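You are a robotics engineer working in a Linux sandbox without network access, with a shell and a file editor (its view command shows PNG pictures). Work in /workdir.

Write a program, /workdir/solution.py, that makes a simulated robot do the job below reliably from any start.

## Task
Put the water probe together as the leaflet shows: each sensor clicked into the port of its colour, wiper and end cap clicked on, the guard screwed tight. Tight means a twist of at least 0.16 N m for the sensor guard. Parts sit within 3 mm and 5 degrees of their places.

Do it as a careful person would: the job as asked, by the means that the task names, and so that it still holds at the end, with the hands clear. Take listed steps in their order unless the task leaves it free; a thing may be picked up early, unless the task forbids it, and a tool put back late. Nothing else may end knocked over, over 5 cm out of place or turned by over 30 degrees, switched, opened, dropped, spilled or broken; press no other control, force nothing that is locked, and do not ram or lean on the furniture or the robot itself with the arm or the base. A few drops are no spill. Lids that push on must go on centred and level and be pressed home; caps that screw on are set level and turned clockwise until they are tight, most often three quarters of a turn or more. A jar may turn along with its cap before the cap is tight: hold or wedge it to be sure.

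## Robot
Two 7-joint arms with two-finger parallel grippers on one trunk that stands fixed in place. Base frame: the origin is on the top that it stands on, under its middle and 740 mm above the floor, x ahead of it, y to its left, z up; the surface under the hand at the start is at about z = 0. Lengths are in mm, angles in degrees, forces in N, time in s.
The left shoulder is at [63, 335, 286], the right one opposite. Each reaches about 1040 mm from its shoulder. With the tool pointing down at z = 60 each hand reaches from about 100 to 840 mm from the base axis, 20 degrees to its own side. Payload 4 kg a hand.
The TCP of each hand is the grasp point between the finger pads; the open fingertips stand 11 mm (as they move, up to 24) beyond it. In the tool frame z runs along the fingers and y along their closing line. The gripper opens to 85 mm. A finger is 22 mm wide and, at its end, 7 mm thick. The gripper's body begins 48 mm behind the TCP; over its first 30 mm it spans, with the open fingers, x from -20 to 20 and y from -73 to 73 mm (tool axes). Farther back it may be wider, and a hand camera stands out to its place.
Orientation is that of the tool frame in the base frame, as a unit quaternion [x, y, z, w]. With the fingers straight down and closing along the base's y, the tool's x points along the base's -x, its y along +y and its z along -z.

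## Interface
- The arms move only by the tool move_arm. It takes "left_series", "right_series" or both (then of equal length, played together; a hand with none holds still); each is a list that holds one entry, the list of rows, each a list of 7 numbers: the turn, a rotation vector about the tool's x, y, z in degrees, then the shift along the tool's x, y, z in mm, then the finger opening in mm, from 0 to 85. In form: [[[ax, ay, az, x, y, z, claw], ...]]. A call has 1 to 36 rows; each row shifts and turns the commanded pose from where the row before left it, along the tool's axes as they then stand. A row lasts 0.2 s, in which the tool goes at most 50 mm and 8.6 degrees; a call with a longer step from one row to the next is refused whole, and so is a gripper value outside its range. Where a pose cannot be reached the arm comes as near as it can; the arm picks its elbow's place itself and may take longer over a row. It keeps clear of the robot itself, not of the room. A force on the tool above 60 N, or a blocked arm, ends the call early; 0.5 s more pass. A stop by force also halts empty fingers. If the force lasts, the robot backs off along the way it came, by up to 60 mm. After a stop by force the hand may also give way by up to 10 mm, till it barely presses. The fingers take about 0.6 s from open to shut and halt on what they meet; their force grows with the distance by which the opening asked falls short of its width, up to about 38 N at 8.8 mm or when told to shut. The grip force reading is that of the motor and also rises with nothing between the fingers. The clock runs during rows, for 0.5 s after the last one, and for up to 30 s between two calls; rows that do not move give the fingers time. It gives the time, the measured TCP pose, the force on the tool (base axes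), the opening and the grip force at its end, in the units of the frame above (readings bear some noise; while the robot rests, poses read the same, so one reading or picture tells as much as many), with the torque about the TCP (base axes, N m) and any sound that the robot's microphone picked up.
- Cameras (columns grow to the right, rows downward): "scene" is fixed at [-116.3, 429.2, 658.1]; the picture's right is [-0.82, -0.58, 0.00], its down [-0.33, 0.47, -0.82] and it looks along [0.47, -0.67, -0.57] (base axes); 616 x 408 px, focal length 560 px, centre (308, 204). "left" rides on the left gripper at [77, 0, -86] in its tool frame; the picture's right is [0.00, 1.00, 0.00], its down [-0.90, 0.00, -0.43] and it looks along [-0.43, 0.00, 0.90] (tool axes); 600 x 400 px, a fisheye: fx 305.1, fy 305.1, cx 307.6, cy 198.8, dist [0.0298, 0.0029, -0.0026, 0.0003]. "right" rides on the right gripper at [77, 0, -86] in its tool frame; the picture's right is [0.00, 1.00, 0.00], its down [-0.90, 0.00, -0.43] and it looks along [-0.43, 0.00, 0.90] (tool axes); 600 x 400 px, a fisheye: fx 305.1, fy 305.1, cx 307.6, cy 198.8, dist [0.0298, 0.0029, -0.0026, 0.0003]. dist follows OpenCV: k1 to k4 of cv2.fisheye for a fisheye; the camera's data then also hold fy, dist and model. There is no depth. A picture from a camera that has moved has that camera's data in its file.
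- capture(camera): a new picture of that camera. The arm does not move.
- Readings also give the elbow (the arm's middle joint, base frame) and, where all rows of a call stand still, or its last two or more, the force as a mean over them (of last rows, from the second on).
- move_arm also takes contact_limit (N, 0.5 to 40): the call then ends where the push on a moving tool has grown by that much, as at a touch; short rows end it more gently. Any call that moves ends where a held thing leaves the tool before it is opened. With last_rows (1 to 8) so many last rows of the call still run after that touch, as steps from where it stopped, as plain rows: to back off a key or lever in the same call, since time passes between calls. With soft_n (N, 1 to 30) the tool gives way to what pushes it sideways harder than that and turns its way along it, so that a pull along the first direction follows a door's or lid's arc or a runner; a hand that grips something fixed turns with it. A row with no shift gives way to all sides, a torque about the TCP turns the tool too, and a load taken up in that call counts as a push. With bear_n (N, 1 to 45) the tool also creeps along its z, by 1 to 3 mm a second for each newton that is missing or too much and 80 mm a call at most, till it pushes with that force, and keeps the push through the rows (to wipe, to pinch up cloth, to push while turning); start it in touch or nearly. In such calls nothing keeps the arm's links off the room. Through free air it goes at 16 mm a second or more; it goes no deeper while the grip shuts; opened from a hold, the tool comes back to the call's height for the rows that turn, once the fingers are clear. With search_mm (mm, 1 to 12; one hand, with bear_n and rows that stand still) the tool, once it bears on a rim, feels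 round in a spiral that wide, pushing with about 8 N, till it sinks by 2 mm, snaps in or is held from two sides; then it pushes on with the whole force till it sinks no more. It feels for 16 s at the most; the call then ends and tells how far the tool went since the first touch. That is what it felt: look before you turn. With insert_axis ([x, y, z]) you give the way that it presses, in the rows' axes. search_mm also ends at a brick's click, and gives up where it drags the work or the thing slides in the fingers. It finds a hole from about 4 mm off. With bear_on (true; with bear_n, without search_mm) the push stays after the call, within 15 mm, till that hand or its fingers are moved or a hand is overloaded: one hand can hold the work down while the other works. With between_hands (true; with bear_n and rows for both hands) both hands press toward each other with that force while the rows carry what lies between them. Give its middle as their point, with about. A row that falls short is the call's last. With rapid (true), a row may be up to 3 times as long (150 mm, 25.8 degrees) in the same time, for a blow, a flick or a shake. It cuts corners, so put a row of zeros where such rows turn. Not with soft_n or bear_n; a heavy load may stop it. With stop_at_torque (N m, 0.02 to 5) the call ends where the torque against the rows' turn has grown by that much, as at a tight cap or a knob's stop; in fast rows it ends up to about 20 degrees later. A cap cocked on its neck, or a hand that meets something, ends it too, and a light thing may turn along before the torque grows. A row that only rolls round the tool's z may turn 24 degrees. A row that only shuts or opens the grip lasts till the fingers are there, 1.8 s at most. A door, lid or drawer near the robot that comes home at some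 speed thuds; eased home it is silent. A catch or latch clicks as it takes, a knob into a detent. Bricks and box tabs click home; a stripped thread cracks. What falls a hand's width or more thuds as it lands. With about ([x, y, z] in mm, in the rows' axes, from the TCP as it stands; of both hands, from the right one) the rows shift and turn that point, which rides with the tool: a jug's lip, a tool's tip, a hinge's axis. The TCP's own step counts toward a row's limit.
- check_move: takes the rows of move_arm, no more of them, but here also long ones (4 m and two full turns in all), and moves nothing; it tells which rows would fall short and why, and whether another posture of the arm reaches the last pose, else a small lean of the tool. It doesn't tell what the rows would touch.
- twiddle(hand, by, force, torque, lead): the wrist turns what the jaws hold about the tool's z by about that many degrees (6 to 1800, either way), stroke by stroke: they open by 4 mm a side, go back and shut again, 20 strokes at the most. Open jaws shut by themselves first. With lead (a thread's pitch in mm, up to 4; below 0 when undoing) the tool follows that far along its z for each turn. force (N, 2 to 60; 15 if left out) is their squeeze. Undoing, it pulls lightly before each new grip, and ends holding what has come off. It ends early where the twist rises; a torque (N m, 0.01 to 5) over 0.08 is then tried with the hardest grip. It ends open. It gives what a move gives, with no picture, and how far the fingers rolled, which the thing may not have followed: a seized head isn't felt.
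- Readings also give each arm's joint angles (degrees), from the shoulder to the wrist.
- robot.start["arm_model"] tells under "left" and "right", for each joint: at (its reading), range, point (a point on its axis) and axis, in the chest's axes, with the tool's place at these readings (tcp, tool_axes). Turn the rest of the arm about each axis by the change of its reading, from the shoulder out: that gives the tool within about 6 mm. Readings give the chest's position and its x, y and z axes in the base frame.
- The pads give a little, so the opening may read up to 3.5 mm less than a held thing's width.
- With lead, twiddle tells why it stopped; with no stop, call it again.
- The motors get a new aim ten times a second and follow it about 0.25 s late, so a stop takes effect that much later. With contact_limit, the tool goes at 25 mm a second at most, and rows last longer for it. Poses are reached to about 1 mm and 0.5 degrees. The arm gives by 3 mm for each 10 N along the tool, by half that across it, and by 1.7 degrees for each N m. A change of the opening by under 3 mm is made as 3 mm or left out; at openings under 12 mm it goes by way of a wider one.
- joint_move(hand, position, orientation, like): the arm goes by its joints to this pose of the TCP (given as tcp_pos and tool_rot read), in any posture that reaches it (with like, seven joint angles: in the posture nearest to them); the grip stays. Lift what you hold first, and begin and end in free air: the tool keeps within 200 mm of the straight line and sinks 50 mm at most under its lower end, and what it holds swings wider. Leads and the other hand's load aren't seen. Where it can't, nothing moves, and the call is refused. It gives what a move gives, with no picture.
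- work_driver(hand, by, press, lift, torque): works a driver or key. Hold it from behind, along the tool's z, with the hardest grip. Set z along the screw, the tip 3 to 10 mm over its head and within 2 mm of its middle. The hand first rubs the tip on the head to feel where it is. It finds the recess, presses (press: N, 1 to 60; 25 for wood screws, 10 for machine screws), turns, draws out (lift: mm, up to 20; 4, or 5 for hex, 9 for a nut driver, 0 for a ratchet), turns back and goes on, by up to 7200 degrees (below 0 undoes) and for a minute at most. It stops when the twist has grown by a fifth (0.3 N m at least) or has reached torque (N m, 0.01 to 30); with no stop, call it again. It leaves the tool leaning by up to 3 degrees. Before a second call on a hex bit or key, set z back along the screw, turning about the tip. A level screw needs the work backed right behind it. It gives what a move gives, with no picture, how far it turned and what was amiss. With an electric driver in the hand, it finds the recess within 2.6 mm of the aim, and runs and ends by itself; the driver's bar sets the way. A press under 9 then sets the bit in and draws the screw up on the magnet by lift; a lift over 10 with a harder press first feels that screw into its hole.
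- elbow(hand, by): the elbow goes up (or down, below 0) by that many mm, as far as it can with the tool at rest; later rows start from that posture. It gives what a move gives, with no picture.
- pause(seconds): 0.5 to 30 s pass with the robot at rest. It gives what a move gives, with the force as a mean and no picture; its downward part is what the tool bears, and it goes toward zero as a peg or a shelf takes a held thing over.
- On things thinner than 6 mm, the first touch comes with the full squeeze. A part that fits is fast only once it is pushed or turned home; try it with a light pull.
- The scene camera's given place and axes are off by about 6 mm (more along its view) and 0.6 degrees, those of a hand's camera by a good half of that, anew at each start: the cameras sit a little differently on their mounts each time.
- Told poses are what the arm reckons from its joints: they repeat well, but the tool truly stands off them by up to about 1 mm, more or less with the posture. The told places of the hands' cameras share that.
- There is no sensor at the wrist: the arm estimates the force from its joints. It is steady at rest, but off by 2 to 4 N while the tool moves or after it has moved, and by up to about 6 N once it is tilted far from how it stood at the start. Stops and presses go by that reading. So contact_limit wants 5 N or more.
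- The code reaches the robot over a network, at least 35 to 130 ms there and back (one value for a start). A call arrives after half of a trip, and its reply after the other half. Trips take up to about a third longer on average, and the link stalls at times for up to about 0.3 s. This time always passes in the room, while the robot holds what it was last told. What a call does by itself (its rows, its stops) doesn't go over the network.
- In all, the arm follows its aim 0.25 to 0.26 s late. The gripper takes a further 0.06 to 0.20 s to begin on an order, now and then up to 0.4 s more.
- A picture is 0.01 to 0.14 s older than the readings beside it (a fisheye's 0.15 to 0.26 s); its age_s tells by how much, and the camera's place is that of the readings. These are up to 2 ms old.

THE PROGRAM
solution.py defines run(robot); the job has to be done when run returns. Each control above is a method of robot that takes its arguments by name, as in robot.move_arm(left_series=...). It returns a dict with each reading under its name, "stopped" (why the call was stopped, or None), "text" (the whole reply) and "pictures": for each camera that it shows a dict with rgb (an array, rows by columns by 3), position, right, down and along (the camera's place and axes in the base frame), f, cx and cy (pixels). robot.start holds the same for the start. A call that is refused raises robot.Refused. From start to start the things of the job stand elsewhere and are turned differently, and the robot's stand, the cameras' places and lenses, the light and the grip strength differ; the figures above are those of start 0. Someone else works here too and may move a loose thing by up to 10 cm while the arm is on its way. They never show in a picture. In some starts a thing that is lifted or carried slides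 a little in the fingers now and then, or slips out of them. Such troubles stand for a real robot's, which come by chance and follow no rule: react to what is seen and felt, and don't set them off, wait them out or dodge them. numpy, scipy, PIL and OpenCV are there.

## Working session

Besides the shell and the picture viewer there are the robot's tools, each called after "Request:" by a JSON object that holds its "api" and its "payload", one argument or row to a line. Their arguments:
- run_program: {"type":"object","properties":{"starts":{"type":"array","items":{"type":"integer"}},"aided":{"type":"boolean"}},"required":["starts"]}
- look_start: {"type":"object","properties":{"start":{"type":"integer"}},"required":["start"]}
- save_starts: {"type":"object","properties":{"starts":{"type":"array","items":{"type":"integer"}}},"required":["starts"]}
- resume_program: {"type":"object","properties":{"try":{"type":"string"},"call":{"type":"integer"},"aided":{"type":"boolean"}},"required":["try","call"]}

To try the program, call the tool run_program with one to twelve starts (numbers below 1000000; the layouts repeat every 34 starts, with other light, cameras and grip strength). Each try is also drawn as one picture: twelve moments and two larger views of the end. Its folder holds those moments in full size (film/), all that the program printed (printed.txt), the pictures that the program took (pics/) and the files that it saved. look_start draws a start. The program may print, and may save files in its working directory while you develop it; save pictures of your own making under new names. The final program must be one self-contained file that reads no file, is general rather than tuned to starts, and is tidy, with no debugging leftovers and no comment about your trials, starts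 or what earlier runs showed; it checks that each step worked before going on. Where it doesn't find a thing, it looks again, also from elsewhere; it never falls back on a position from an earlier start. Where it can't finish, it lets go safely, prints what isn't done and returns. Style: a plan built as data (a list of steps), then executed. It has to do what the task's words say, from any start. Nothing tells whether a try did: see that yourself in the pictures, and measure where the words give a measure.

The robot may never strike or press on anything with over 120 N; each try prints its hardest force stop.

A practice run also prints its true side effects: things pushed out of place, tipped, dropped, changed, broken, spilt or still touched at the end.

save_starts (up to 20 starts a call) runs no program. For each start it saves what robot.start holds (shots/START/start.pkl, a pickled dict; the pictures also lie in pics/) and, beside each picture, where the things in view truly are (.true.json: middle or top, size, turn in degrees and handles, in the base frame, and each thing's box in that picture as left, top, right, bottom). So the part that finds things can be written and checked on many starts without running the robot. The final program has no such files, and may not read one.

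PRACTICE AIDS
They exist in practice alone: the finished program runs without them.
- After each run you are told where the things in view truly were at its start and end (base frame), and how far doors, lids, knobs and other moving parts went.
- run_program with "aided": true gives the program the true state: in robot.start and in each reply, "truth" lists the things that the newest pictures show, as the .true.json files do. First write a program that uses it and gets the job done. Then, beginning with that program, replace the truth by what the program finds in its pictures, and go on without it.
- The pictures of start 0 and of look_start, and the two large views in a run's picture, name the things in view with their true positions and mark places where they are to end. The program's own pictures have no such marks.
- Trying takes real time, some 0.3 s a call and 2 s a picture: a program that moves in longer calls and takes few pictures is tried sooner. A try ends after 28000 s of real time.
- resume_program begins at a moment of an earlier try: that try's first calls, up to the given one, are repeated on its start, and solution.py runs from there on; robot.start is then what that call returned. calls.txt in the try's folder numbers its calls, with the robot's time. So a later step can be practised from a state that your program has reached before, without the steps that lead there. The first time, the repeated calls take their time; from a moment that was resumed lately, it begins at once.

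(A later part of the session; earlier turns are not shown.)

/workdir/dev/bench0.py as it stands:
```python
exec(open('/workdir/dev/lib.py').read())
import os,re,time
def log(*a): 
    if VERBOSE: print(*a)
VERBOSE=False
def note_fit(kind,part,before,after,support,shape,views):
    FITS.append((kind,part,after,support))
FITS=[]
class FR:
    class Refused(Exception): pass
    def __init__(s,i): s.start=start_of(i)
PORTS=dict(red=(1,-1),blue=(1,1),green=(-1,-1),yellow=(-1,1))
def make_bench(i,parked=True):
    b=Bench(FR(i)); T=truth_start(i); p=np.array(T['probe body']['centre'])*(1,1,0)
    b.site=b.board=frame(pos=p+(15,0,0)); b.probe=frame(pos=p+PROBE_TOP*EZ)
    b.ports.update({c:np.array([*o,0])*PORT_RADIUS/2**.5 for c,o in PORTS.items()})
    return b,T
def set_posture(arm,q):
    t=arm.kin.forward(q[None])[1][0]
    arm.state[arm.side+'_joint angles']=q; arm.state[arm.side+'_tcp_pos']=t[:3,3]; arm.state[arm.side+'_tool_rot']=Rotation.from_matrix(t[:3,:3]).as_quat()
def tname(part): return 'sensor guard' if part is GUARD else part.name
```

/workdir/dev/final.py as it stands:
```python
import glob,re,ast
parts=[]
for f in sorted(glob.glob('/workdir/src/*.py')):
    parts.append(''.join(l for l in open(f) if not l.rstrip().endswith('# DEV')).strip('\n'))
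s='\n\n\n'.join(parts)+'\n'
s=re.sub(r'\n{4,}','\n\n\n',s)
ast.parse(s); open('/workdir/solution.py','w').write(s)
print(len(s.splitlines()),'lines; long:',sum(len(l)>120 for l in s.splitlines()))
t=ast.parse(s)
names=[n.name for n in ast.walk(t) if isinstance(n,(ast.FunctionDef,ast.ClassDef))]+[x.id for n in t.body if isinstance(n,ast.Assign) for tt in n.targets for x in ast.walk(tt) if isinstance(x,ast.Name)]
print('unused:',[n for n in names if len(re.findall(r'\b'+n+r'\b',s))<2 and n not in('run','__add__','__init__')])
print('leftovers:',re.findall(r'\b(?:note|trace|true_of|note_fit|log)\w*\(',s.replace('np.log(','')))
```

```bash
cd /workdir && cat src/50_view.py src/53_fit.py src/55_find.py
```

```text
# ---------------------------------------------------------------- pictures


HUES = {"red": (0, 13, 0.42), "orange": (24, 15, 0.45), "gold": (39, 14, 0.35), "yellow": (49, 14, 0.42),
        "green": (128, 42, 0.28), "blue": (226, 22, 0.36)}      # hue, its spread, least saturation


def ramp(value, low, high):
    return np.clip((value - low) / (high - low), 0, 1)


def hue_of(rgb):
    r, g, b = np.moveaxis(rgb, -1, 0)
    return np.degrees(np.arctan2(1.732 * (g - b), 2 * r - g - b))


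def likeness(rgb, colour):
    """From 0 to 1, how well balanced pixels suit a colour."""
    top = rgb.max(axis=-1)
    saturation = (top - rgb.min(axis=-1)) / (top + 0.06)
    if colour in HUES:
        hue, spread, least = HUES[colour]
        off = np.abs(wrap(hue_of(rgb) - hue))
        return ramp(off, 1.4 * spread, 0.7 * spread) * ramp(saturation, least - 0.1, least + 0.1)
    plain = ramp(saturation, 0.42, 0.28) if colour != "any" else np.ones_like(top)
    return plain * {"black": ramp(top, 0.55, 0.33), "white": ramp(top, 0.55, 0.95)}.get(colour, 1.0)


class View:
    """A picture, balanced so that its lighter plain pixels are white, with its camera.
    A hand camera's place is corrected by its arm's mount, and its fingers are masked."""

    def __init__(self, picture, arm=None):
        self.picture, self.arm = picture, arm
        self.rgb = picture["rgb"].astype(np.float32)
        pixels = self.rgb[::4, ::4].reshape(-1, 3)
        light = pixels.min(axis=1)
        self.rgb /= np.median(pixels[light >= np.median(light)], axis=0) + 1
        axes = Rotation.from_matrix(np.array([picture[name] for name in ("right", "down", "along")]).T)
        self.told = frame(axes.as_matrix(), picture["position"])
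        self.focal = np.array([picture["f"], picture.get("fy", picture["f"])])
        self.centre = np.array([picture["cx"], picture["cy"]]) - 0.5
        self.dist = picture.get("dist")
        self.open = np.zeros(self.rgb.shape[:2], np.float32)
        self.open[3:-3, 3:-3] = 1
        if arm:
            self.mask_hand(float(np.clip(arm.read("gripper_width"), 0, 85)))

    def mask_hand(self, opening):
        camera, h, t = CAMERA @ self.arm.mount, opening / 2, fingertip(opening)
        margin = 0.5 if self.arm.calibrated else 3.5
        fingers = [[(x, y, z) for x in (-11, 11) for y, z in outline] for outline in (
            [(h - margin, t + margin), (h + 8 + margin, t + margin), (h - margin, t - 38), (h + 17, t - 38)],
            [(h - 3, t - 34), (h + 34, t - 34), (h / 2 + 80, -70), (h / 2 - 3, -62)])]
        palm = [(x, y, z) for x in (-20, 20) for y in (-45, 45) for z in (-46, -80)]
        for corners in [palm] + fingers + [np.array(finger) * (1, -1, 1) for finger in fingers]:
            hull = cv2.convexHull(self.project(corners, camera).astype(np.int32))
            cv2.fillConvexPoly(self.open, hull, 0)
        rows, columns = np.indices(self.open.shape)
        self.open[np.hypot(columns - self.centre[0], rows - self.centre[1]) > 1.1 * self.focal[0]] = 0

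    @property
    def camera(self):
        return self.told @ self.arm.mount if self.arm else self.told

    def bend(self, angle):
        """The distance from the picture's centre, in focal lengths, of a ray at this angle."""
        if self.dist is None:
            return np.tan(np.minimum(angle, 1.5))
        return angle * np.polyval([*self.dist[::-1], 1.0], angle ** 2)

    def project(self, points, camera=None):
        camera = self.camera if camera is None else camera
        local = (np.asarray(points, float) - camera[:3, 3]) @ camera[:3, :3]
        radius = np.hypot(local[..., 0], local[..., 1]) + 1e-9
        scale = self.bend(np.minimum(np.arctan2(radius, local[..., 2]), 1.6)) / radius
        return self.centre + self.focal * local[..., :2] * scale[..., None]

    def rays(self, pixels):
        flat = (np.asarray(pixels, float) - self.centre) / self.focal
        radius = np.linalg.norm(flat, axis=-1, keepdims=True) + 1e-9
        table = np.linspace(0, 1.45, 600)
        angle = np.interp(radius, self.bend(table), table)
        return np.concatenate([np.sin(angle) * flat / radius, np.cos(angle)], -1) @ self.camera[:3, :3].T

    def shows(self, points, blocks):
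        """From 0 to 1, whether each of a grid of points is in the picture with no solid in the way."""
        way = points - self.camera[:3, 3]
        free = blocks.hit(self.camera[:3, 3], unit(way))[0] > np.linalg.norm(way, axis=-1)
        return free * self.sample(self.open, self.project(points))

    @staticmethod
    def sample(image, pixels):
        """The image at a grid of pixel places [rows, columns, 2]; zero outside."""
        return cv2.remap(image, pixels.astype(np.float32), None, cv2.INTER_LINEAR)


class Patch:
    """A level grid of points, for looking at a picture as if from straight above."""

    def __init__(self, low, high, z, step):
        self.step = step
        x, y = np.meshgrid(np.arange(low[0], high[0], step), np.arange(low[1], high[1], step), indexing="ij")
        self.points = np.stack([x, y, np.full(x.shape, float(z))], -1)

    def of(self, view):
        return view.sample(view.rgb, view.project(self.points))

    def seen(self, view, blocks):
        """From 0 to 1, where the view shows the grid, with no solid in the way."""
        shown = view.shows(self.points[::3, ::3], blocks).astype(np.float32)
        return cv2.resize(shown, self.points.shape[1::-1]) * view.sample(view.open, view.project(self.points))

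    def offsets(self, reach):
        """The x and y offsets over a square kernel."""
        line = np.arange(-int(reach / self.step), int(reach / self.step) + 1) * self.step
        return np.meshgrid(line, line, indexing="ij")

    def peak(self, score):
        """The point of the highest score, between grid points, and that score."""
        i, j = np.unravel_index(np.argmax(score[1:-1, 1:-1]), np.array(score.shape) - 2)
        point, middle = self.points[i + 1, j + 1].copy(), score[i + 1, j + 1]
        for k, (a, b) in enumerate([(score[i, j + 1], score[i + 2, j + 1]), (score[i + 1, j], score[i + 1, j + 2])]):
            point[k] += self.step * np.clip(0.5 * (a - b) / min(a + b - 2 * middle, -1e-9), -1, 1)
        return point, float(middle)


def mean_over(image, mask):
    """At each place, the mean of the image over the mask centred there."""
    kernel = mask.astype(np.float32)
    return cv2.filter2D(image, -1, kernel / kernel.sum(), borderType=cv2.BORDER_CONSTANT)


# ---------------------------------------------------------------- fitting outlines to pictures

BLUR = 0.7      # how far, in pixels, edges may seem to lie outside an outline
WORTH = 12      # as how many independent points the outline in one picture counts


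def outline(view, shape, blocks):
    """Points on the outlines of a shape's cylinders that a view shows, with their
    pixels, the outward directions in the picture, and the colours inside."""
    origin = view.camera[:3, 3]
    points, tangents, owners = [], [], []
    for i, (t, (radius, half)) in enumerate(shape.cylinders):
        eye = carry(inverse(t), origin)
        spacing = 3.5 * np.linalg.norm(eye) / view.focal[0]
        spokes = turn(EZ, np.linspace(0, 360, int(np.clip(6.3 * radius / spacing, 12, 90)), endpoint=False)) @ EX
        local = [(radius * spokes + end * EZ, np.cross(EZ, spokes)) for end in (-half, half)]
        if np.hypot(*eye[:2]) > radius and half > spacing / 2:
            heights = np.linspace(-half, half, int(2 * half / spacing) + 3)[1:-1, None] * EZ
            grazing = np.degrees(np.arccos(radius / np.hypot(*eye[:2])))
            for spoke in turn(EZ, np.array([grazing, -grazing])) @ unit(eye * (1, 1, 0)):
                local.append((radius * spoke + heights, np.tile(EZ, (len(heights), 1))))
        for where, along in local:
            points.append(carry(t, where))
            tangents.append(along @ t[:3, :3].T)
            owners += [i] * len(where)
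    points, tangents, owners = np.vstack(points), np.vstack(tangents), np.array(owners)
    pixels = view.project(points)
    normals = unit(view.project(points + 0.1 * tangents) - pixels + 1e-9) @ np.array([[0, 1], [-1, 0]])
    scene = shape + blocks
    distance, index = scene.hit(origin, view.rays(np.array([pixels + 1.2 * normals, pixels - 1.2 * normals])))
    flipped = index[0] == owners
    normals[flipped] *= -1
    distance, beyond = np.where(flipped, distance[1], distance[0]), np.where(flipped, index[1], index[0])
    names = np.array(scene.colours + [None] * (len(scene.boxes) + 1))
    colours = names[owners]
    keep = (flipped != (index[1] == owners)) & (distance > np.linalg.norm(points - origin, axis=1) - 3)
    keep &= (names[beyond] != colours) | (distance > np.linalg.norm(points - origin, axis=1) + 12)
    keep &= view.sample(view.open, (pixels + 1.5 * normals)[None])[0] > 0.9
    return points[keep], pixels[keep], normals[keep], colours[keep]


def edge_strengths(view, pixels, normals, colours, reach):
    """For each outline point, how well an edge of its colour shows at each half pixel along its normal."""
    steps = np.arange(-2 * reach - 5, 2 * reach + 6)[None, :, None] / 2
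    line = pixels[:, None] + steps * normals[:, None]
    across = normals[:, None] @ np.array([[0, 1.2], [-1.2, 0]])
    rgb = sum(view.sample(view.rgb, line + k * across) for k in (-1, 0, 1)) / 3
    light = ndimage.uniform_filter1d(rgb.max(axis=2), 15, axis=1)[:, 5:-5]
    change = np.linalg.norm(rgb[:, 7:-3] - rgb[:, 3:-7], axis=2) / (light + 0.25)
    strength = change / (change + 0.1) * (change / (ndimage.maximum_filter1d(change, 9, axis=1) + 1e-6)) ** 3
    inside, outside = rgb[:, :-10], rgb[:, 10:]
    for colour in set(colours):
        rows = colours == colour
        gate = likeness(inside[rows], "steel" if colour == "white" else colour)
        if colour in HUES:
            gate *= 1 - 0.8 * likeness(outside[rows], colour)
        elif colour == "black":
            gate *= outside[rows].sum(axis=2) > inside[rows].sum(axis=2)
        strength[rows] *= gate * (0.7 if colour in ("steel", "white") else 1.0)
    return strength * (view.sample(view.open, line[:, 5:-5]) > 0.9)


def fit(shape, pivot, spread, views, blocks):
    """Move a shape, given in its pivot frame, so that its outline suits the views. The spread is how far
    the pivot may be off along and about its axes (mm, degrees). Returns the new pivot and the support, 0 to 1.
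    A seventh unknown widens the outline, as blur does, so that it is not taken for nearness."""
    spread, found = np.array(spread, float), np.zeros(7)
    random, support = np.random.default_rng(0), 0.0
    for reach, width in ((26, 1.0), (10, 0.35), (4, 0.0), (3, 0.0)):
        place = pivot @ nudge(found[:6] * spread)
        motions = [pivot @ nudge((found[:6] + 0.01 * e) * spread) @ inverse(place) for e in np.eye(6)]
        slopes, tables = [], []
        for view in views:
            points, pixels, normals, colours = outline(view, shape.moved(place), blocks)
            if len(points):
                shifts = [((view.project(carry(motion, points)) - pixels) * normals).sum(axis=1) for motion in motions]
                slopes.append(np.stack([*np.multiply(shifts, 100), np.full(len(points), BLUR)], 1))
                tables.append(edge_strengths(view, pixels + BLUR * found[6] * normals, normals, colours, reach))
        if sum(map(len, tables)) < 12:
            return pivot, 0.0
        slopes, table = np.vstack(slopes), np.vstack(tables)
        step = rough_step(slopes, table, found, width, random) if width else np.zeros(7)
        step, support = fine_step(slopes, table, found, step, WORTH * len(tables))
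        found += step
    return pivot @ nudge(found[:6] * spread), support


def rough_step(slopes, table, found, width, random):
    """The best of many random steps, drawn ever closer round the better ones."""
    mean, scatter, rows = np.zeros(7), np.eye(7) * width * 1.2, np.arange(len(table))
    for _ in range(7):
        steps = mean + random.normal(size=(700, 7)) @ scatter
        steps[0] = mean
        offsets = 2 * steps @ slopes.T
        blur = np.clip(np.median(offsets.std(axis=0)) / 4, 1.5, 6)
        soft = ndimage.gaussian_filter1d(ndimage.maximum_filter1d(table, 2 * int(blur) + 1), blur)
        soft = np.pad(soft, ((0, 0), (1, 1)))
        columns = np.clip(np.rint(offsets + soft.shape[1] // 2), 0, soft.shape[1] - 1).astype(int)
        score = soft[rows, columns].mean(axis=1) - 0.004 * ((found + steps) ** 2).sum(axis=1)
        best = steps[np.argsort(-score)[:40]]
        mean, scatter = best[:10].mean(axis=0), np.linalg.cholesky(np.cov(best.T) * 1.3 + 1e-8 * np.eye(7)).T
    return mean


def fine_step(slopes, table, found, step, worth):
    """Least squares to the nearest edges, and the mean strength of the edges that are met."""
    offsets = (np.arange(table.shape[1]) - table.shape[1] // 2) / 2
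    for sigma in (2.0, 1.5, 1.2, 1.0, 1.0, 1.0):
        near = table * np.exp(-0.5 * ((offsets - (slopes @ step)[:, None]) / sigma) ** 2)
        weights, targets = near.max(axis=1), near @ offsets / (near.sum(axis=1) + 1e-9)
        targets += 0.5 * (targets - slopes @ step)
        pulls = slopes.T * weights * worth / max(weights.sum(), worth)
        step = np.linalg.solve(pulls @ slopes + np.eye(7), pulls @ targets - found)
    return step, float(weights.mean())
# ---------------------------------------------------------------- finding things


def turned_offsets(patch, reach, degrees):
    """Kernel offsets along and across a heading."""
    x, y = patch.offsets(reach)
    c, s = np.cos(np.radians(degrees)), np.sin(np.radians(degrees))
    return x * c + y * s, y * c - x * s


def find_board(views, blocks, patch, yaws):
    """The frame of the grey board, by its four edges against the lighter, warmer table; and how well they show."""
    slopes = []
    for view in views:
        logs = np.log(cv2.GaussianBlur(patch.of(view), (0, 0), 1.0) + 0.05)
        grey = logs[..., 2] - logs[..., 0] - 0.35 * logs[..., 1]
        seen = cv2.erode(patch.seen(view, blocks), np.ones((5, 5))) > 0.9
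        slopes.append(np.stack(np.gradient(grey), -1) * seen[..., None] / 0.035)
    best = (None, -np.inf)
    for yaw in yaws:
        offsets, axes = turned_offsets(patch, 265, yaw), turn(EZ, yaw)[:2, :2].T.astype(np.float32)
        score = 0
        for k in (0, 1):
            for side in (1, -1):
                shown = np.max([np.tanh(-side * slope @ axes[k]).clip(0) for slope in slopes], axis=0)
                edge = np.abs(offsets[k] - side * BOARD_HALF[k]) < patch.step
                edge &= np.abs(offsets[1 - k]) < BOARD_HALF[1 - k]
                score += mean_over(shown, edge) * (0.3, 0.2)[k]
        point, value = patch.peak(score)
        if value > best[1]:
            best = (frame(turn(EZ, yaw), point * (1, 1, 0)), value)
    return best


def port_points(probe):
    return carry(probe, turn(EZ, 45 + 90 * np.arange(4.0)) @ EX * PORT_RADIUS)


def find_ports(view, probe, reach):
    """The pixels and the hues of the four coloured rings on the probe's top, or None."""
    middle = probe[:3, 3]
    patch = Patch(middle - reach - 30, middle + reach + 30, middle[2], 0.5)
    rgb = patch.of(view)
    chroma, radius = np.ptp(rgb, axis=2), np.hypot(*patch.offsets(10))
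    inner, ring, outer = ((radius > low) & (radius < high) for low, high in ((3, 4.8), (5.3, 7.4), (8, 9.5)))
    rings = mean_over(chroma, ring) - (mean_over(chroma, inner) + mean_over(chroma, outer)) / 2
    wide, best = ndimage.maximum_filter(rings, 5), (-np.inf, None)
    for yaw in np.arange(-45, 45, 3.0):
        offsets = (port_points(probe @ frame(turn(EZ, yaw))) - middle)[:, :2]
        scores = np.array([np.roll(wide, -np.rint(offset / patch.step).astype(int), (0, 1)) for offset in offsets])
        point, value = patch.peak(scores.min(axis=0) + scores.mean(axis=0))
        if value > best[0]:
            best = (value, point[:2] + offsets)
    peaks = [patch.peak(np.where(np.linalg.norm(patch.points[..., :2] - guess, axis=2) < 3.5, rings, 0))
             for guess in best[1]]
    if min(value for _, value in peaks) < 0.05:
        return None
    tints = mean_over(rgb, ring)
    tints = [tints[tuple(np.rint((point - patch.points[0, 0])[:2] / patch.step).astype(int))] for point, _ in peaks]
    return view.project([point for point, _ in peaks]), hue_of(np.array(tints))


def calibrate(sightings, probe):
    """The camera's mount, the probe's frame and the misfit in pixels, from the ports' pixels in several views."""
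    def misfit(x):
        points = port_points(probe @ nudge([*x[6:9], 0, 0, x[9]]))
        pixels = [(view.project(points, view.told @ nudge(x[:6])) - seen).ravel() / 0.6 for view, seen in sightings]
        return np.concatenate([*pixels, x[:3] / 3, x[3:6] / 0.35, [x[8] / 0.1]])

    x = least_squares(misfit, np.zeros(10)).x
    return nudge(x[:6]), probe @ nudge([*x[6:9], 0, 0, x[9]]), 0.6 * np.sqrt((misfit(x)[:-7] ** 2).mean())


def colour_maps(views, blocks, patch, colours):
    """For each colour, its likeness over a level patch, taken most from the views that stand right above."""
    maps, total = dict.fromkeys(colours, 0.0), 1e-4
    for view in views:
        way = view.camera[:3, 3] - patch.points
        distance = np.linalg.norm(way, axis=2)
        weight = (patch.seen(view, blocks) * (way[..., 2] / distance) ** 6 * (300 / distance) ** 2).astype(np.float32)
        rgb, total = patch.of(view), total + weight
        for colour in colours:
            if colour in ("steel", "white"):
                light = np.log(rgb[..., 1] + 0.1)
                like = ramp(np.abs(light - cv2.blur(light, (9, 9))), 0.02, 0.15) * likeness(rgb, "steel")
            else:
                like = likeness(rgb, colour)
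            maps[colour] = maps[colour] + weight * like.astype(np.float32)
    return {colour: like / total for colour, like in maps.items()}


def lying_guesses(part, views, blocks, low, high):
    """The score and the frame of the likeliest places where the part lies on its side."""
    sections = [section for section in part.profile if section[1] - section[0] > 2]
    patch = Patch(low, high, BOARD_TOP / 2 + max(part.width / 2 - 3, 6), 3.0 if part == GUARD else 1.5)
    maps = colour_maps(views, blocks, patch, {section[3].replace("bars", "black") for section in sections})
    guesses, blur = [], 10 * (part == GUARD)
    for heading in np.arange(0, 360, 7.5):
        along, across = turned_offsets(patch, part.length / 2 + blur + 8, heading)
        along, across, score, total = along + part.length / 2, np.abs(across), 0, 0
        for colour, like in maps.items():
            mine = [section for section in sections if section[3].replace("bars", "black") == colour]
            inside, fringe, near = (np.any([(along > a - grow) & (along < b + grow) & (across < radius + grow)
                                            for a, b, radius, _ in mine], axis=0) for grow in (0, blur, blur + 7))
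            weight = 2 if colour in HUES else 1
            score += weight * (mean_over(like, inside) - mean_over(like, near & ~fringe)).clip(0) ** 0.5
            total += weight
        axis = turn(EZ, heading) @ EX
        point, value = patch.peak(score / total)
        guesses.append((value, axis_frame(point - part.length / 2 * axis, axis)))
    scores = np.array([score for score, _ in guesses])
    scores[scores < ndimage.maximum_filter1d(scores, 5, mode="wrap")] = 0
    return [guesses[i] for i in np.argsort(-scores)[:4]]


def standing_guess(part, views, blocks, low, high):
    """The score and the frame of the place where the part most likely stands upright."""
    a, b, radius, colour = max(part.profile, key=lambda section: (section[3] in HUES, section[1] - section[0]))
    score, colour = 0, colour.replace("bars", "black")
    heights = [b] if part == CAP else np.linspace(a, b, 7)[1::2] if part in SENSORS else [20, part.length - 12]
    for height in heights:
        patch = Patch(low, high, BOARD_TOP + height, 3.0 if radius > 20 else 1.5)
        like, distance = colour_maps(views, blocks, patch, [colour])[colour], np.hypot(*patch.offsets(radius + 10))
        around = (distance > radius + 2) & (distance < radius + 10)
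        score += mean_over(like, distance < radius) - mean_over(like, around)
    point, value = patch.peak(score / len(heights))
    return value, frame(pos=(*point[:2], BOARD_TOP))


def ribs_down(place, views):
    """The guard's frame, turned over if need be, so that its foot is the ribbed ring with the thread."""
    angles = np.arange(0, 360, 1.0)
    spokes = turn(EZ, angles) @ EX
    energy = np.zeros(2)
    for view in views:
        facing = (spokes @ unit(carry(inverse(place), view.camera[:3, 3]) * (1, 1, 0))) > 0.55
        for end, heights in enumerate((np.arange(5, 18.0), GUARD.length - np.arange(5, 18.0))):
            pixels = view.project(carry(place, GUARD.width / 2 * spokes + heights[:, None, None] * EZ))
            light = np.log(view.sample(view.rgb, pixels).mean(axis=(0, 2)) + 0.05)
            ripple = ndimage.gaussian_filter1d(light, 1, mode="wrap") - ndimage.gaussian_filter1d(light, 4, mode="wrap")
            energy[end] += np.median(np.abs(ripple[facing]))
    note("ribs", energy * 100)  # DEV
    return place if energy[0] > energy[1] else axis_frame(carry(place, GUARD.length * EZ), -place[:3, 2])
```

```bash
cd /workdir && python dev/final.py && wc -l solution.py && cp -r src src_v2 && ls dev runs | tail -120 && cat dev/x_drop.py && cat dev/g2.py
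```

```text
1934 lines; long: 0
unused: []
leftovers: []
1934 solution.py
sub.py
sum.sh
sw.py
t1.py
t2.py
t3.py
trace.py
x_col.py
x_drop.py
x_guard.py
x_mast.py
x_ref.py
y1.py
y2.py
y3.py
y4.py

runs:
002_start1
004_start0
005_start0
006_start0
007_start0
008_start0
009_start0
010_start0
011_start0
012_start0
013_start0
014_start0
015_start0
016_start0
017_start0
018_start0
019_start0
020_start0
021_start0
022_start0
023_start0
024_start0
025_start0
026_start1
027_start0
027_start10
027_start11
027_start12
027_start2
027_start3
027_start4
027_start5
027_start6
027_start7
027_start8
027_start9
028_start0
028_start12
028_start13
028_start5
028_start6
028_start9
029_start12
029_start19
029_start29
029_start3
029_start5
029_start6
030_start29
031_start12
031_start24
031_start25
031_start27
031_start29
031_start32
032_start1
032_start10
032_start11
032_start14
032_start15
032_start16
032_start17
032_start2
032_start25
032_start4
032_start7
032_start8
033_start2
034_start18
034_start20
034_start21
034_start22
034_start23
034_start26
034_start28
034_start30
034_start31
034_start33
034_start36
034_start44
035_start35
035_start37
035_start38
035_start39
035_start40
035_start41
035_start42
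035_start43
035_start45
035_start46
035_start52
035_start70
040_start31
041_start47
041_start48
041_start49
041_start50
041_start51
041_start53
041_start54
041_start55
042_start45

_run = run
def run(robot):
    rng = np.random.default_rng(int(np.abs(robot.start["pictures"]["scene"]["position"]).sum() * 100))
    victims = [[RED, BLUE, GREEN, GREEN, YELLOW, YELLOW][rng.integers(6)], [WIPER, GUARD, CAP, YELLOW][rng.integers(4)]]
    travel = Arm.travel
    def clumsy(self, goal, room):
        if self.part in victims and goal is not None:
            victims.remove(self.part)
            path = [self.posture] + self.plan_path(goal, room)
            u = min(rng.uniform(0.2, 1.15), 1) * (len(path) - 1)
            for i in range(len(path) - 1):
                if u > i:
                    a, b = path[i], path[i] + min(u - i, 1) * (path[i + 1] - path[i])
                    count = int(np.abs(b - a).max() / 60) + 1
                    for k in range(1, count + 1):
                        self.step_to(a + (b - a) * k / count)
            name = self.part.name
            self.set_opening(self.part.width + 8); self.play(self.still(5)); self.set_opening(0)
            bench_scene = self.call("capture", camera="scene")
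            note("FORCED DROP", name, self.tool[:3, 3], true_of(self, self.part))
            print("FORCED DROP", name, self.tool[:3, 3].round(), true_of(self, self.part))
            self.check_hold()
        travel(self, goal, room)
    Arm.travel = clumsy
    _run(robot)
# choose_grip on displaced layouts
exec(open('dev/bench0.py').read())
def note(*a):
    global COST
    if a[0]=='grip cost': COST=a[1]
def lying(b,part,c,head):
    a=turn(EZ,head)@EX; return part.resting(axis_frame(np.array([*c[:2],30.])-part.length/2*a,a),b.ground())
def free(b,part,pl,gap=0.5):
    B=part.balls(pl); S=b.things(part)+b.robot_base()
    return S.gap(B[None,:,:3],B[:,3])[0]>gap
def scatter(b,part,c,r,rng,stand=False):
    while True:
        d=rng.uniform(0,r)*(turn(EZ,rng.uniform(0,360))@EX)
        pl=part.resting(frame(pos=np.array(c)+d),b.ground()) if stand else lying(b,part,np.array(c)+d,rng.uniform(0,360))
        if free(b,part,pl): return pl
def park(b):
    for arm in b.arms:
        arm.travel=lambda q,room,arm=arm: set_posture(arm,q)
        b.park(arm)
def layout(i,seed,r):
    rng=np.random.default_rng(seed); b,T=make_bench(i)
    for s in SENSORS:
        c=T[s.name]['centre']; b.places[s]=frame(pos=(*c[:2],10))
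    b.places[CAP]=scatter(b,CAP,T['end cap']['centre'],r,rng,True)
    b.places[GUARD]=scatter(b,GUARD,T['sensor guard']['centre'],max(r,10),rng)
    b.places[WIPER]=scatter(b,WIPER,T['wiper']['centre'],max(r,10),rng)
    park(b); return b,rng
def solve(b,part):
    out=''
    for _ in range(5):
        g=choose_grip(b,part,b.places[part],b.stand(part))
        if g: return out+f'{g.arm.side[0]}{g.cost:.0f}'+('' if g.part.hold==part.hold else f'h{g.part.hold}')+('n' if g.opening-g.part.width<10 else '')
        try: ACT.clear(); make_way(b,part); out+=ACT[0]+'>'
        except Setback as e: return out+f'FAIL({e})'
    return out+'FAIL'
ACT=[]
def pick_up(b,g): ACT.append('mv'+g.part.name[:3])
def set_down(*a): pass
def let_go(*a): pass
def drag(b,part):
    arm,q,way=plan_drag(b,part); d=(way[-1]-way[1])[:3,3]; pl=b.places[part]; ACT.append('drag')
    if not upright(pl): ax=pl[:3,2]; al=ax*(ax@d); d=al+(d-al)*0.4
    b.places[part]=part.resting(shifted(pl,d),b.ground())
Bench.locate=lambda b,p:b.places[p]
if __name__=='__main__':
  mode=sys.argv[1]
  for seed in range(int(sys.argv[2]),int(sys.argv[3])):
    b,rng=layout(seed%34,seed,100 if mode=='far' else 5); out=[]; t0=time.process_time()
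    for part in PARTS:
        if mode=='drop':
            if part not in SENSORS: break
            b.places[part]=scatter(b,part,b.probe[:3,3]+(0,60,0),130,rng)
        d=desc(part,b.places[part]); r=solve(b,part) if mode=='drop' or part not in SENSORS or seed%3==0 else ''
        out.append(part.name[:3]+' '+r+(f'[{d.split("foot")[0]}{d.split("head")[1]}]' if 'FAIL' in r else ''))
        del b.places[part]; b.fitted.append(part)
    print(mode,seed,b.probe[:2,3],f'{time.process_time()-t0:.0f}s',*out,flush=True)
```

```bash
cd /workdir && cat dev/lib.py dev/bench0.py dev/trace.py dev/build.sh dev/sub.py; cat dev/y2.py
```

```text
import sys,pickle,json,glob
for f in ['src/00_head.py','dev/trace.py']+sorted(glob.glob('/workdir/src/[1-9]*.py')):
    f=f if f.startswith('/') else '/workdir/'+f
    exec(compile(open(f).read(),f,'exec'))
class FakeArm:
    def __init__(s): s.mount=np.eye(4); s.calibrated=False
def grid_img(view,o,ex,ey,xr,yr,res,grid=10,gamma=1):
    xs=np.arange(xr[0],xr[1],res);ys=np.arange(yr[0],yr[1],res)
    X=np.array(o)+xs[None,:,None]*np.array(ex)+ys[:,None,None]*np.array(ey)
    uv=view.project(X).astype(np.float32)
    im=cv2.remap(view.picture['rgb'],uv[...,0],uv[...,1],cv2.INTER_CUBIC)
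    im=(255*(im/255.)**gamma).astype(np.uint8)
    if grid:
        for g in range(int(np.ceil(xr[0]/grid))*grid,int(xr[1]),grid):
            c=int(round((g-xr[0])/res)); im[::4,c]=(0,255,255) if g else (255,0,0); cv2.putText(im,str(g),(c+1,10),0,.33,(255,0,255))
        for g in range(int(np.ceil(yr[0]/grid))*grid,int(yr[1]),grid):
            c=int(round((g-yr[0])/res)); im[c,::4]=(0,255,255) if g else (255,0,0); cv2.putText(im,str(g),(1,c-1),0,.33,(255,0,255))
    return im
def save(f,ims,cols=None):
    cols=cols or len(ims); h=max(i.shape[0] for i in ims)
    rows=[np.hstack([np.pad(i,((0,max(j.shape[0] for j in ims[k:k+cols])-i.shape[0]),(0,3),(0,0))) for i in ims[k:k+cols]]) for k in range(0,len(ims),cols)]
    w=max(r.shape[1] for r in rows)
    cv2.imwrite(f,np.vstack([np.pad(r,((0,3),(0,w-r.shape[1]),(0,0))) for r in rows])[...,::-1].astype(np.uint8))
class FakeArm:
    def __init__(s,w=85,mount=None): s.mount=np.eye(4) if mount is None else mount; s.calibrated=mount is not None; s.w=w
    def read(s,n): return s.w
def start_of(i): return pickle.load(open(f'/workdir/shots/{i}/start.pkl','rb'))
def truth_start(i):
    T={}
    for c in ('left','right','scene'):
        for t in json.load(open(f'/workdir/shots/{i}/pics/000_{c}.true.json'))['things']: T[t['name']]=t
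    return T
def overlay(v,shape,blocks=None,crop=True,scale=3,size=150):
    im=np.clip(v.rgb**.7*190,0,255).astype(np.uint8)
    im=cv2.resize(im,None,fx=scale,fy=scale,interpolation=cv2.INTER_CUBIC)
    P,px,n,c=outline(v,shape,blocks or Solids())
    for p in px: cv2.circle(im,tuple(np.rint((p+.5)*scale-.5).astype(int).tolist()),1,(255,0,255),-1)
    if crop and len(px):
        m=(px.min(0)+px.max(0))/2*scale; h=max(np.ptp(px,axis=0).max()*scale/2+25,100)
        M=np.array([[size/h,0,size-m[0]*size/h],[0,size/h,size-m[1]*size/h]])
        im=cv2.warpAffine(im,M,(2*size,2*size),flags=cv2.INTER_AREA)
    return im
def loadv(f,mount=None):
    p,t,s=pickle.load(open(f+'.pkl','rb')); return View(p,FakeArm(s['left_gripper_width'],mount)),t,s
def tool_of(s,side='left'): return frame(Rotation.from_quat(s[side+'_tool_rot']).as_matrix(),s[side+'_tcp_pos'])
def desc(part,pl):
    a=pl[:3,2]; return f"c{carry(pl,part.length/2*EZ)} foot{pl[:3,3]} tilt{np.degrees(np.arccos(a[2])):.1f} head{np.degrees(np.arctan2(a[1],a[0])):.1f}"
def lv(run,n):
    p,t,s,side,mount=pickle.load(open(f'/workdir/runs/{run}/v{n:03d}.pkl','rb'))
    p=dict(p); p['rgb']=cv2.imdecode(p['rgb'],1)
    v=View(p,FakeArm(s[side+'_gripper_width'],mount)); v.truth={x['name']:x for x in (t or [])}; v.state=s; v.side=side; v.tool=tool_of(s,side); v.number=n
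    return v
def fits_of(run):
    out=[]
    with open(f'/workdir/runs/{run}/fits.pkl','rb') as f:
        while True:
            try: out.append(pickle.load(f))
            except EOFError: break
    return {r[0]:r for r in out}
def plain(v,scale=1):
    im=np.clip(v.rgb**.7*190,0,255).astype(np.uint8)
    return cv2.resize(im,None,fx=scale,fy=scale,interpolation=cv2.INTER_CUBIC)
exec(open('/workdir/dev/lib.py').read())
import os,re,time
def log(*a): 
    if VERBOSE: print(*a)
VERBOSE=False
def note_fit(kind,part,before,after,support,shape,views):
    FITS.append((kind,part,after,support))
FITS=[]
class FR:
    class Refused(Exception): pass
    def __init__(s,i): s.start=start_of(i)
PORTS=dict(red=(1,-1),blue=(1,1),green=(-1,-1),yellow=(-1,1))
def make_bench(i,parked=True):
    b=Bench(FR(i)); T=truth_start(i); p=np.array(T['probe body']['centre'])*(1,1,0)
    b.site=b.board=frame(pos=p+(15,0,0)); b.probe=frame(pos=p+PROBE_TOP*EZ)
    b.ports.update({c:np.array([*o,0])*PORT_RADIUS/2**.5 for c,o in PORTS.items()})
    return b,T
def set_posture(arm,q):
    t=arm.kin.forward(q[None])[1][0]
    arm.state[arm.side+'_joint angles']=q; arm.state[arm.side+'_tcp_pos']=t[:3,3]; arm.state[arm.side+'_tool_rot']=Rotation.from_matrix(t[:3,:3]).as_quat()
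def tname(part): return 'sensor guard' if part is GUARD else part.name
import time, pickle, os
from PIL import Image
np.set_printoptions(precision=1, suppress=True, linewidth=200)
KNOWN = ('taken','mean','time_s','chest','stopped','text','pictures','truth','tcp_pos','tool_rot','_force','wrist_torque','gripper_width','joint angles','elbow','joints allow','arm_model')
NCALL = [0]
def trace(arm, control, arguments, reply):
    NCALL[0] += 1
    if control in ('capture','check_move'): return
    extra = {k: v for k, v in reply.items() if not any(n in k for n in KNOWN)}
    opts = {k: v for k, v in arguments.items() if k not in ('hand','position','orientation','like','left_series','right_series')}
    dq = '' if 'like' not in arguments else 'dq %.0f' % np.abs(arm.posture - arguments['like']).max()
    log(f"  #{NCALL[0]} {reply['time_s']:.0f}s {arm.side[0]} {control[:5]} {opts or ''} p{arm.read('tcp_pos')} z{np.round(arm.tool[:3,2],2).tolist()} F{arm.read('force')} w{arm.read('gripper_width')} g{arm.read('grip_force')} q{arm.posture.round().astype(int)} {dq} {reply['stopped'] or ''} {extra or ''}")
def tr(r, *names):
    return [(t['name'][:8], t['centre'], t['yaw'], t['tilt']) for t in r.get('truth', []) if any(n in t['name'] for n in names)]

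def log(*a):
    with open('log.txt', 'a') as f: print(*a, file=f)

NVIEW=[0]; LAST={'truth':{}}
def note(*a):
    log('>>',*[round(float(x),2) if isinstance(x,(float,np.floating)) else x for x in a],f'[cpu {time.process_time():.0f}]')
def trace_view(view):
    NVIEW[0]+=1; view.number=NVIEW[0]; arm=view.arm
    p=dict(view.picture); p['rgb']=cv2.imencode('.png',p['rgb'])[1]
    pickle.dump((p,arm.state.get('truth'),{k:v for k,v in arm.state.items() if k not in ('pictures','truth','arm_model','text')},arm.side,arm.mount if arm.calibrated else None),open(f'v{NVIEW[0]:03d}.pkl','wb'))
    for t in arm.state.get('truth') or []: LAST['truth'][t['name']]=t
    log(f'  view {NVIEW[0]} (call {NCALL[0]})')
def true_of(arm,part):
    T=[t for t in arm.state.get('truth') or [] if (part.name if part else 'probe body') in t['name']]
    return f"TRUE {T[0]['centre']} tilt {T[0]['tilt']} yaw {T[0]['yaw']}" if T else ''
NFIT=[0]
def note_fit(kind,part,before,after,support,shape,views):
    c=carry(after,part.length/2*EZ) if part else after[:3,3]; a=after[:3,2]
    T=LAST['truth'].get([n for n in LAST['truth'] if (part.name if part else 'probe body') in n][0]) if any((part.name if part else 'probe body') in n for n in LAST['truth']) else None
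    err=f"err {c-T['centre']-(0,0,0 if part else 37.5)} T{T['tilt']}/{T['yaw']:.0f}" if T else ''
    NFIT[0]+=1
    with open('fits.pkl','ab') as f: pickle.dump((NFIT[0],kind,part.name if part else None,before,after,support,[getattr(v,'number',0) for v in views],(shape.cylinders,shape.colours)),f)
    log(f">> fit{NFIT[0]} {kind} {part.name if part else ''} s={support:.2f} c{c} tilt {np.degrees(np.arccos(np.clip(a[2],-1,1))):.1f} head {np.degrees(np.arctan2(*((a[1],a[0]) if part else (after[1,0],after[0,0])))):.1f} foot moved {after[:3,3]-before[:3,3]} {err} v{[getattr(v,'number',0) for v in views]}")
def angle_between(a, b):
    return float(np.degrees(np.arccos(np.clip(unit(a) @ unit(b), -1, 1))))
#!/bin/bash
cd /workdir; cat src/00_head.py dev/trace.py src/[1-9]*.py > solution.py; python -m pyflakes solution.py 2>/dev/null; python -c "import ast;ast.parse(open('solution.py').read())"
def sub(f,a,b,n=1):
    f='/workdir/src/'+f if '/' not in f else f
    s=open(f).read(); assert s.count(a)>=1,(f,a); open(f,'w').write(s.replace(a,b) if n==0 else s.replace(a,b,n))
def cut(f,a,b,new):
    f='/workdir/src/'+f
    s=open(f).read(); i=s.index(a); j=s.index(b,i+1) if b else len(s); open(f,'w').write(s[:i]+new+s[j:])
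import sys; sys.argv=['x']+sys.argv[1:]
src=open('dev/g2.py').read().split("if __name__")[0]; exec(src)
def pick_up(b,g): ACT.append('mv'+g.part.name[:3])
def let_go(b,arm,goal):
    nm=ACT[-1][2:]; p=[p for p in PARTS if p.name[:3]==nm][0]; b.places[p]=goal; ACT[-1]+=('(hole)' if upright(goal) and p.plug else '')
mode=sys.argv[1]
for seed in eval(sys.argv[2]):
    b,rng=layout(seed%34,seed,5); out=[]; t0=time.process_time()
    for part in SENSORS:
        b.holes.append(b.places[part])
        if part in (GREEN,YELLOW):
            if mode=='drop': b.places[part]=scatter(b,part,b.probe[:3,3]+(0,60,0),130,rng)
            d=desc(part,b.places[part]); r=solve(b,part)
            out.append(part.name[:3]+' '+r+(f'[{d.split("foot")[0]}{d.split("head")[1]}]' if 'FAIL' in r else ''))
        del b.places[part]; b.fitted.append(part)
    print(mode,seed,b.probe[:2,3],f'{time.process_time()-t0:.0f}s',*out,flush=True)
```

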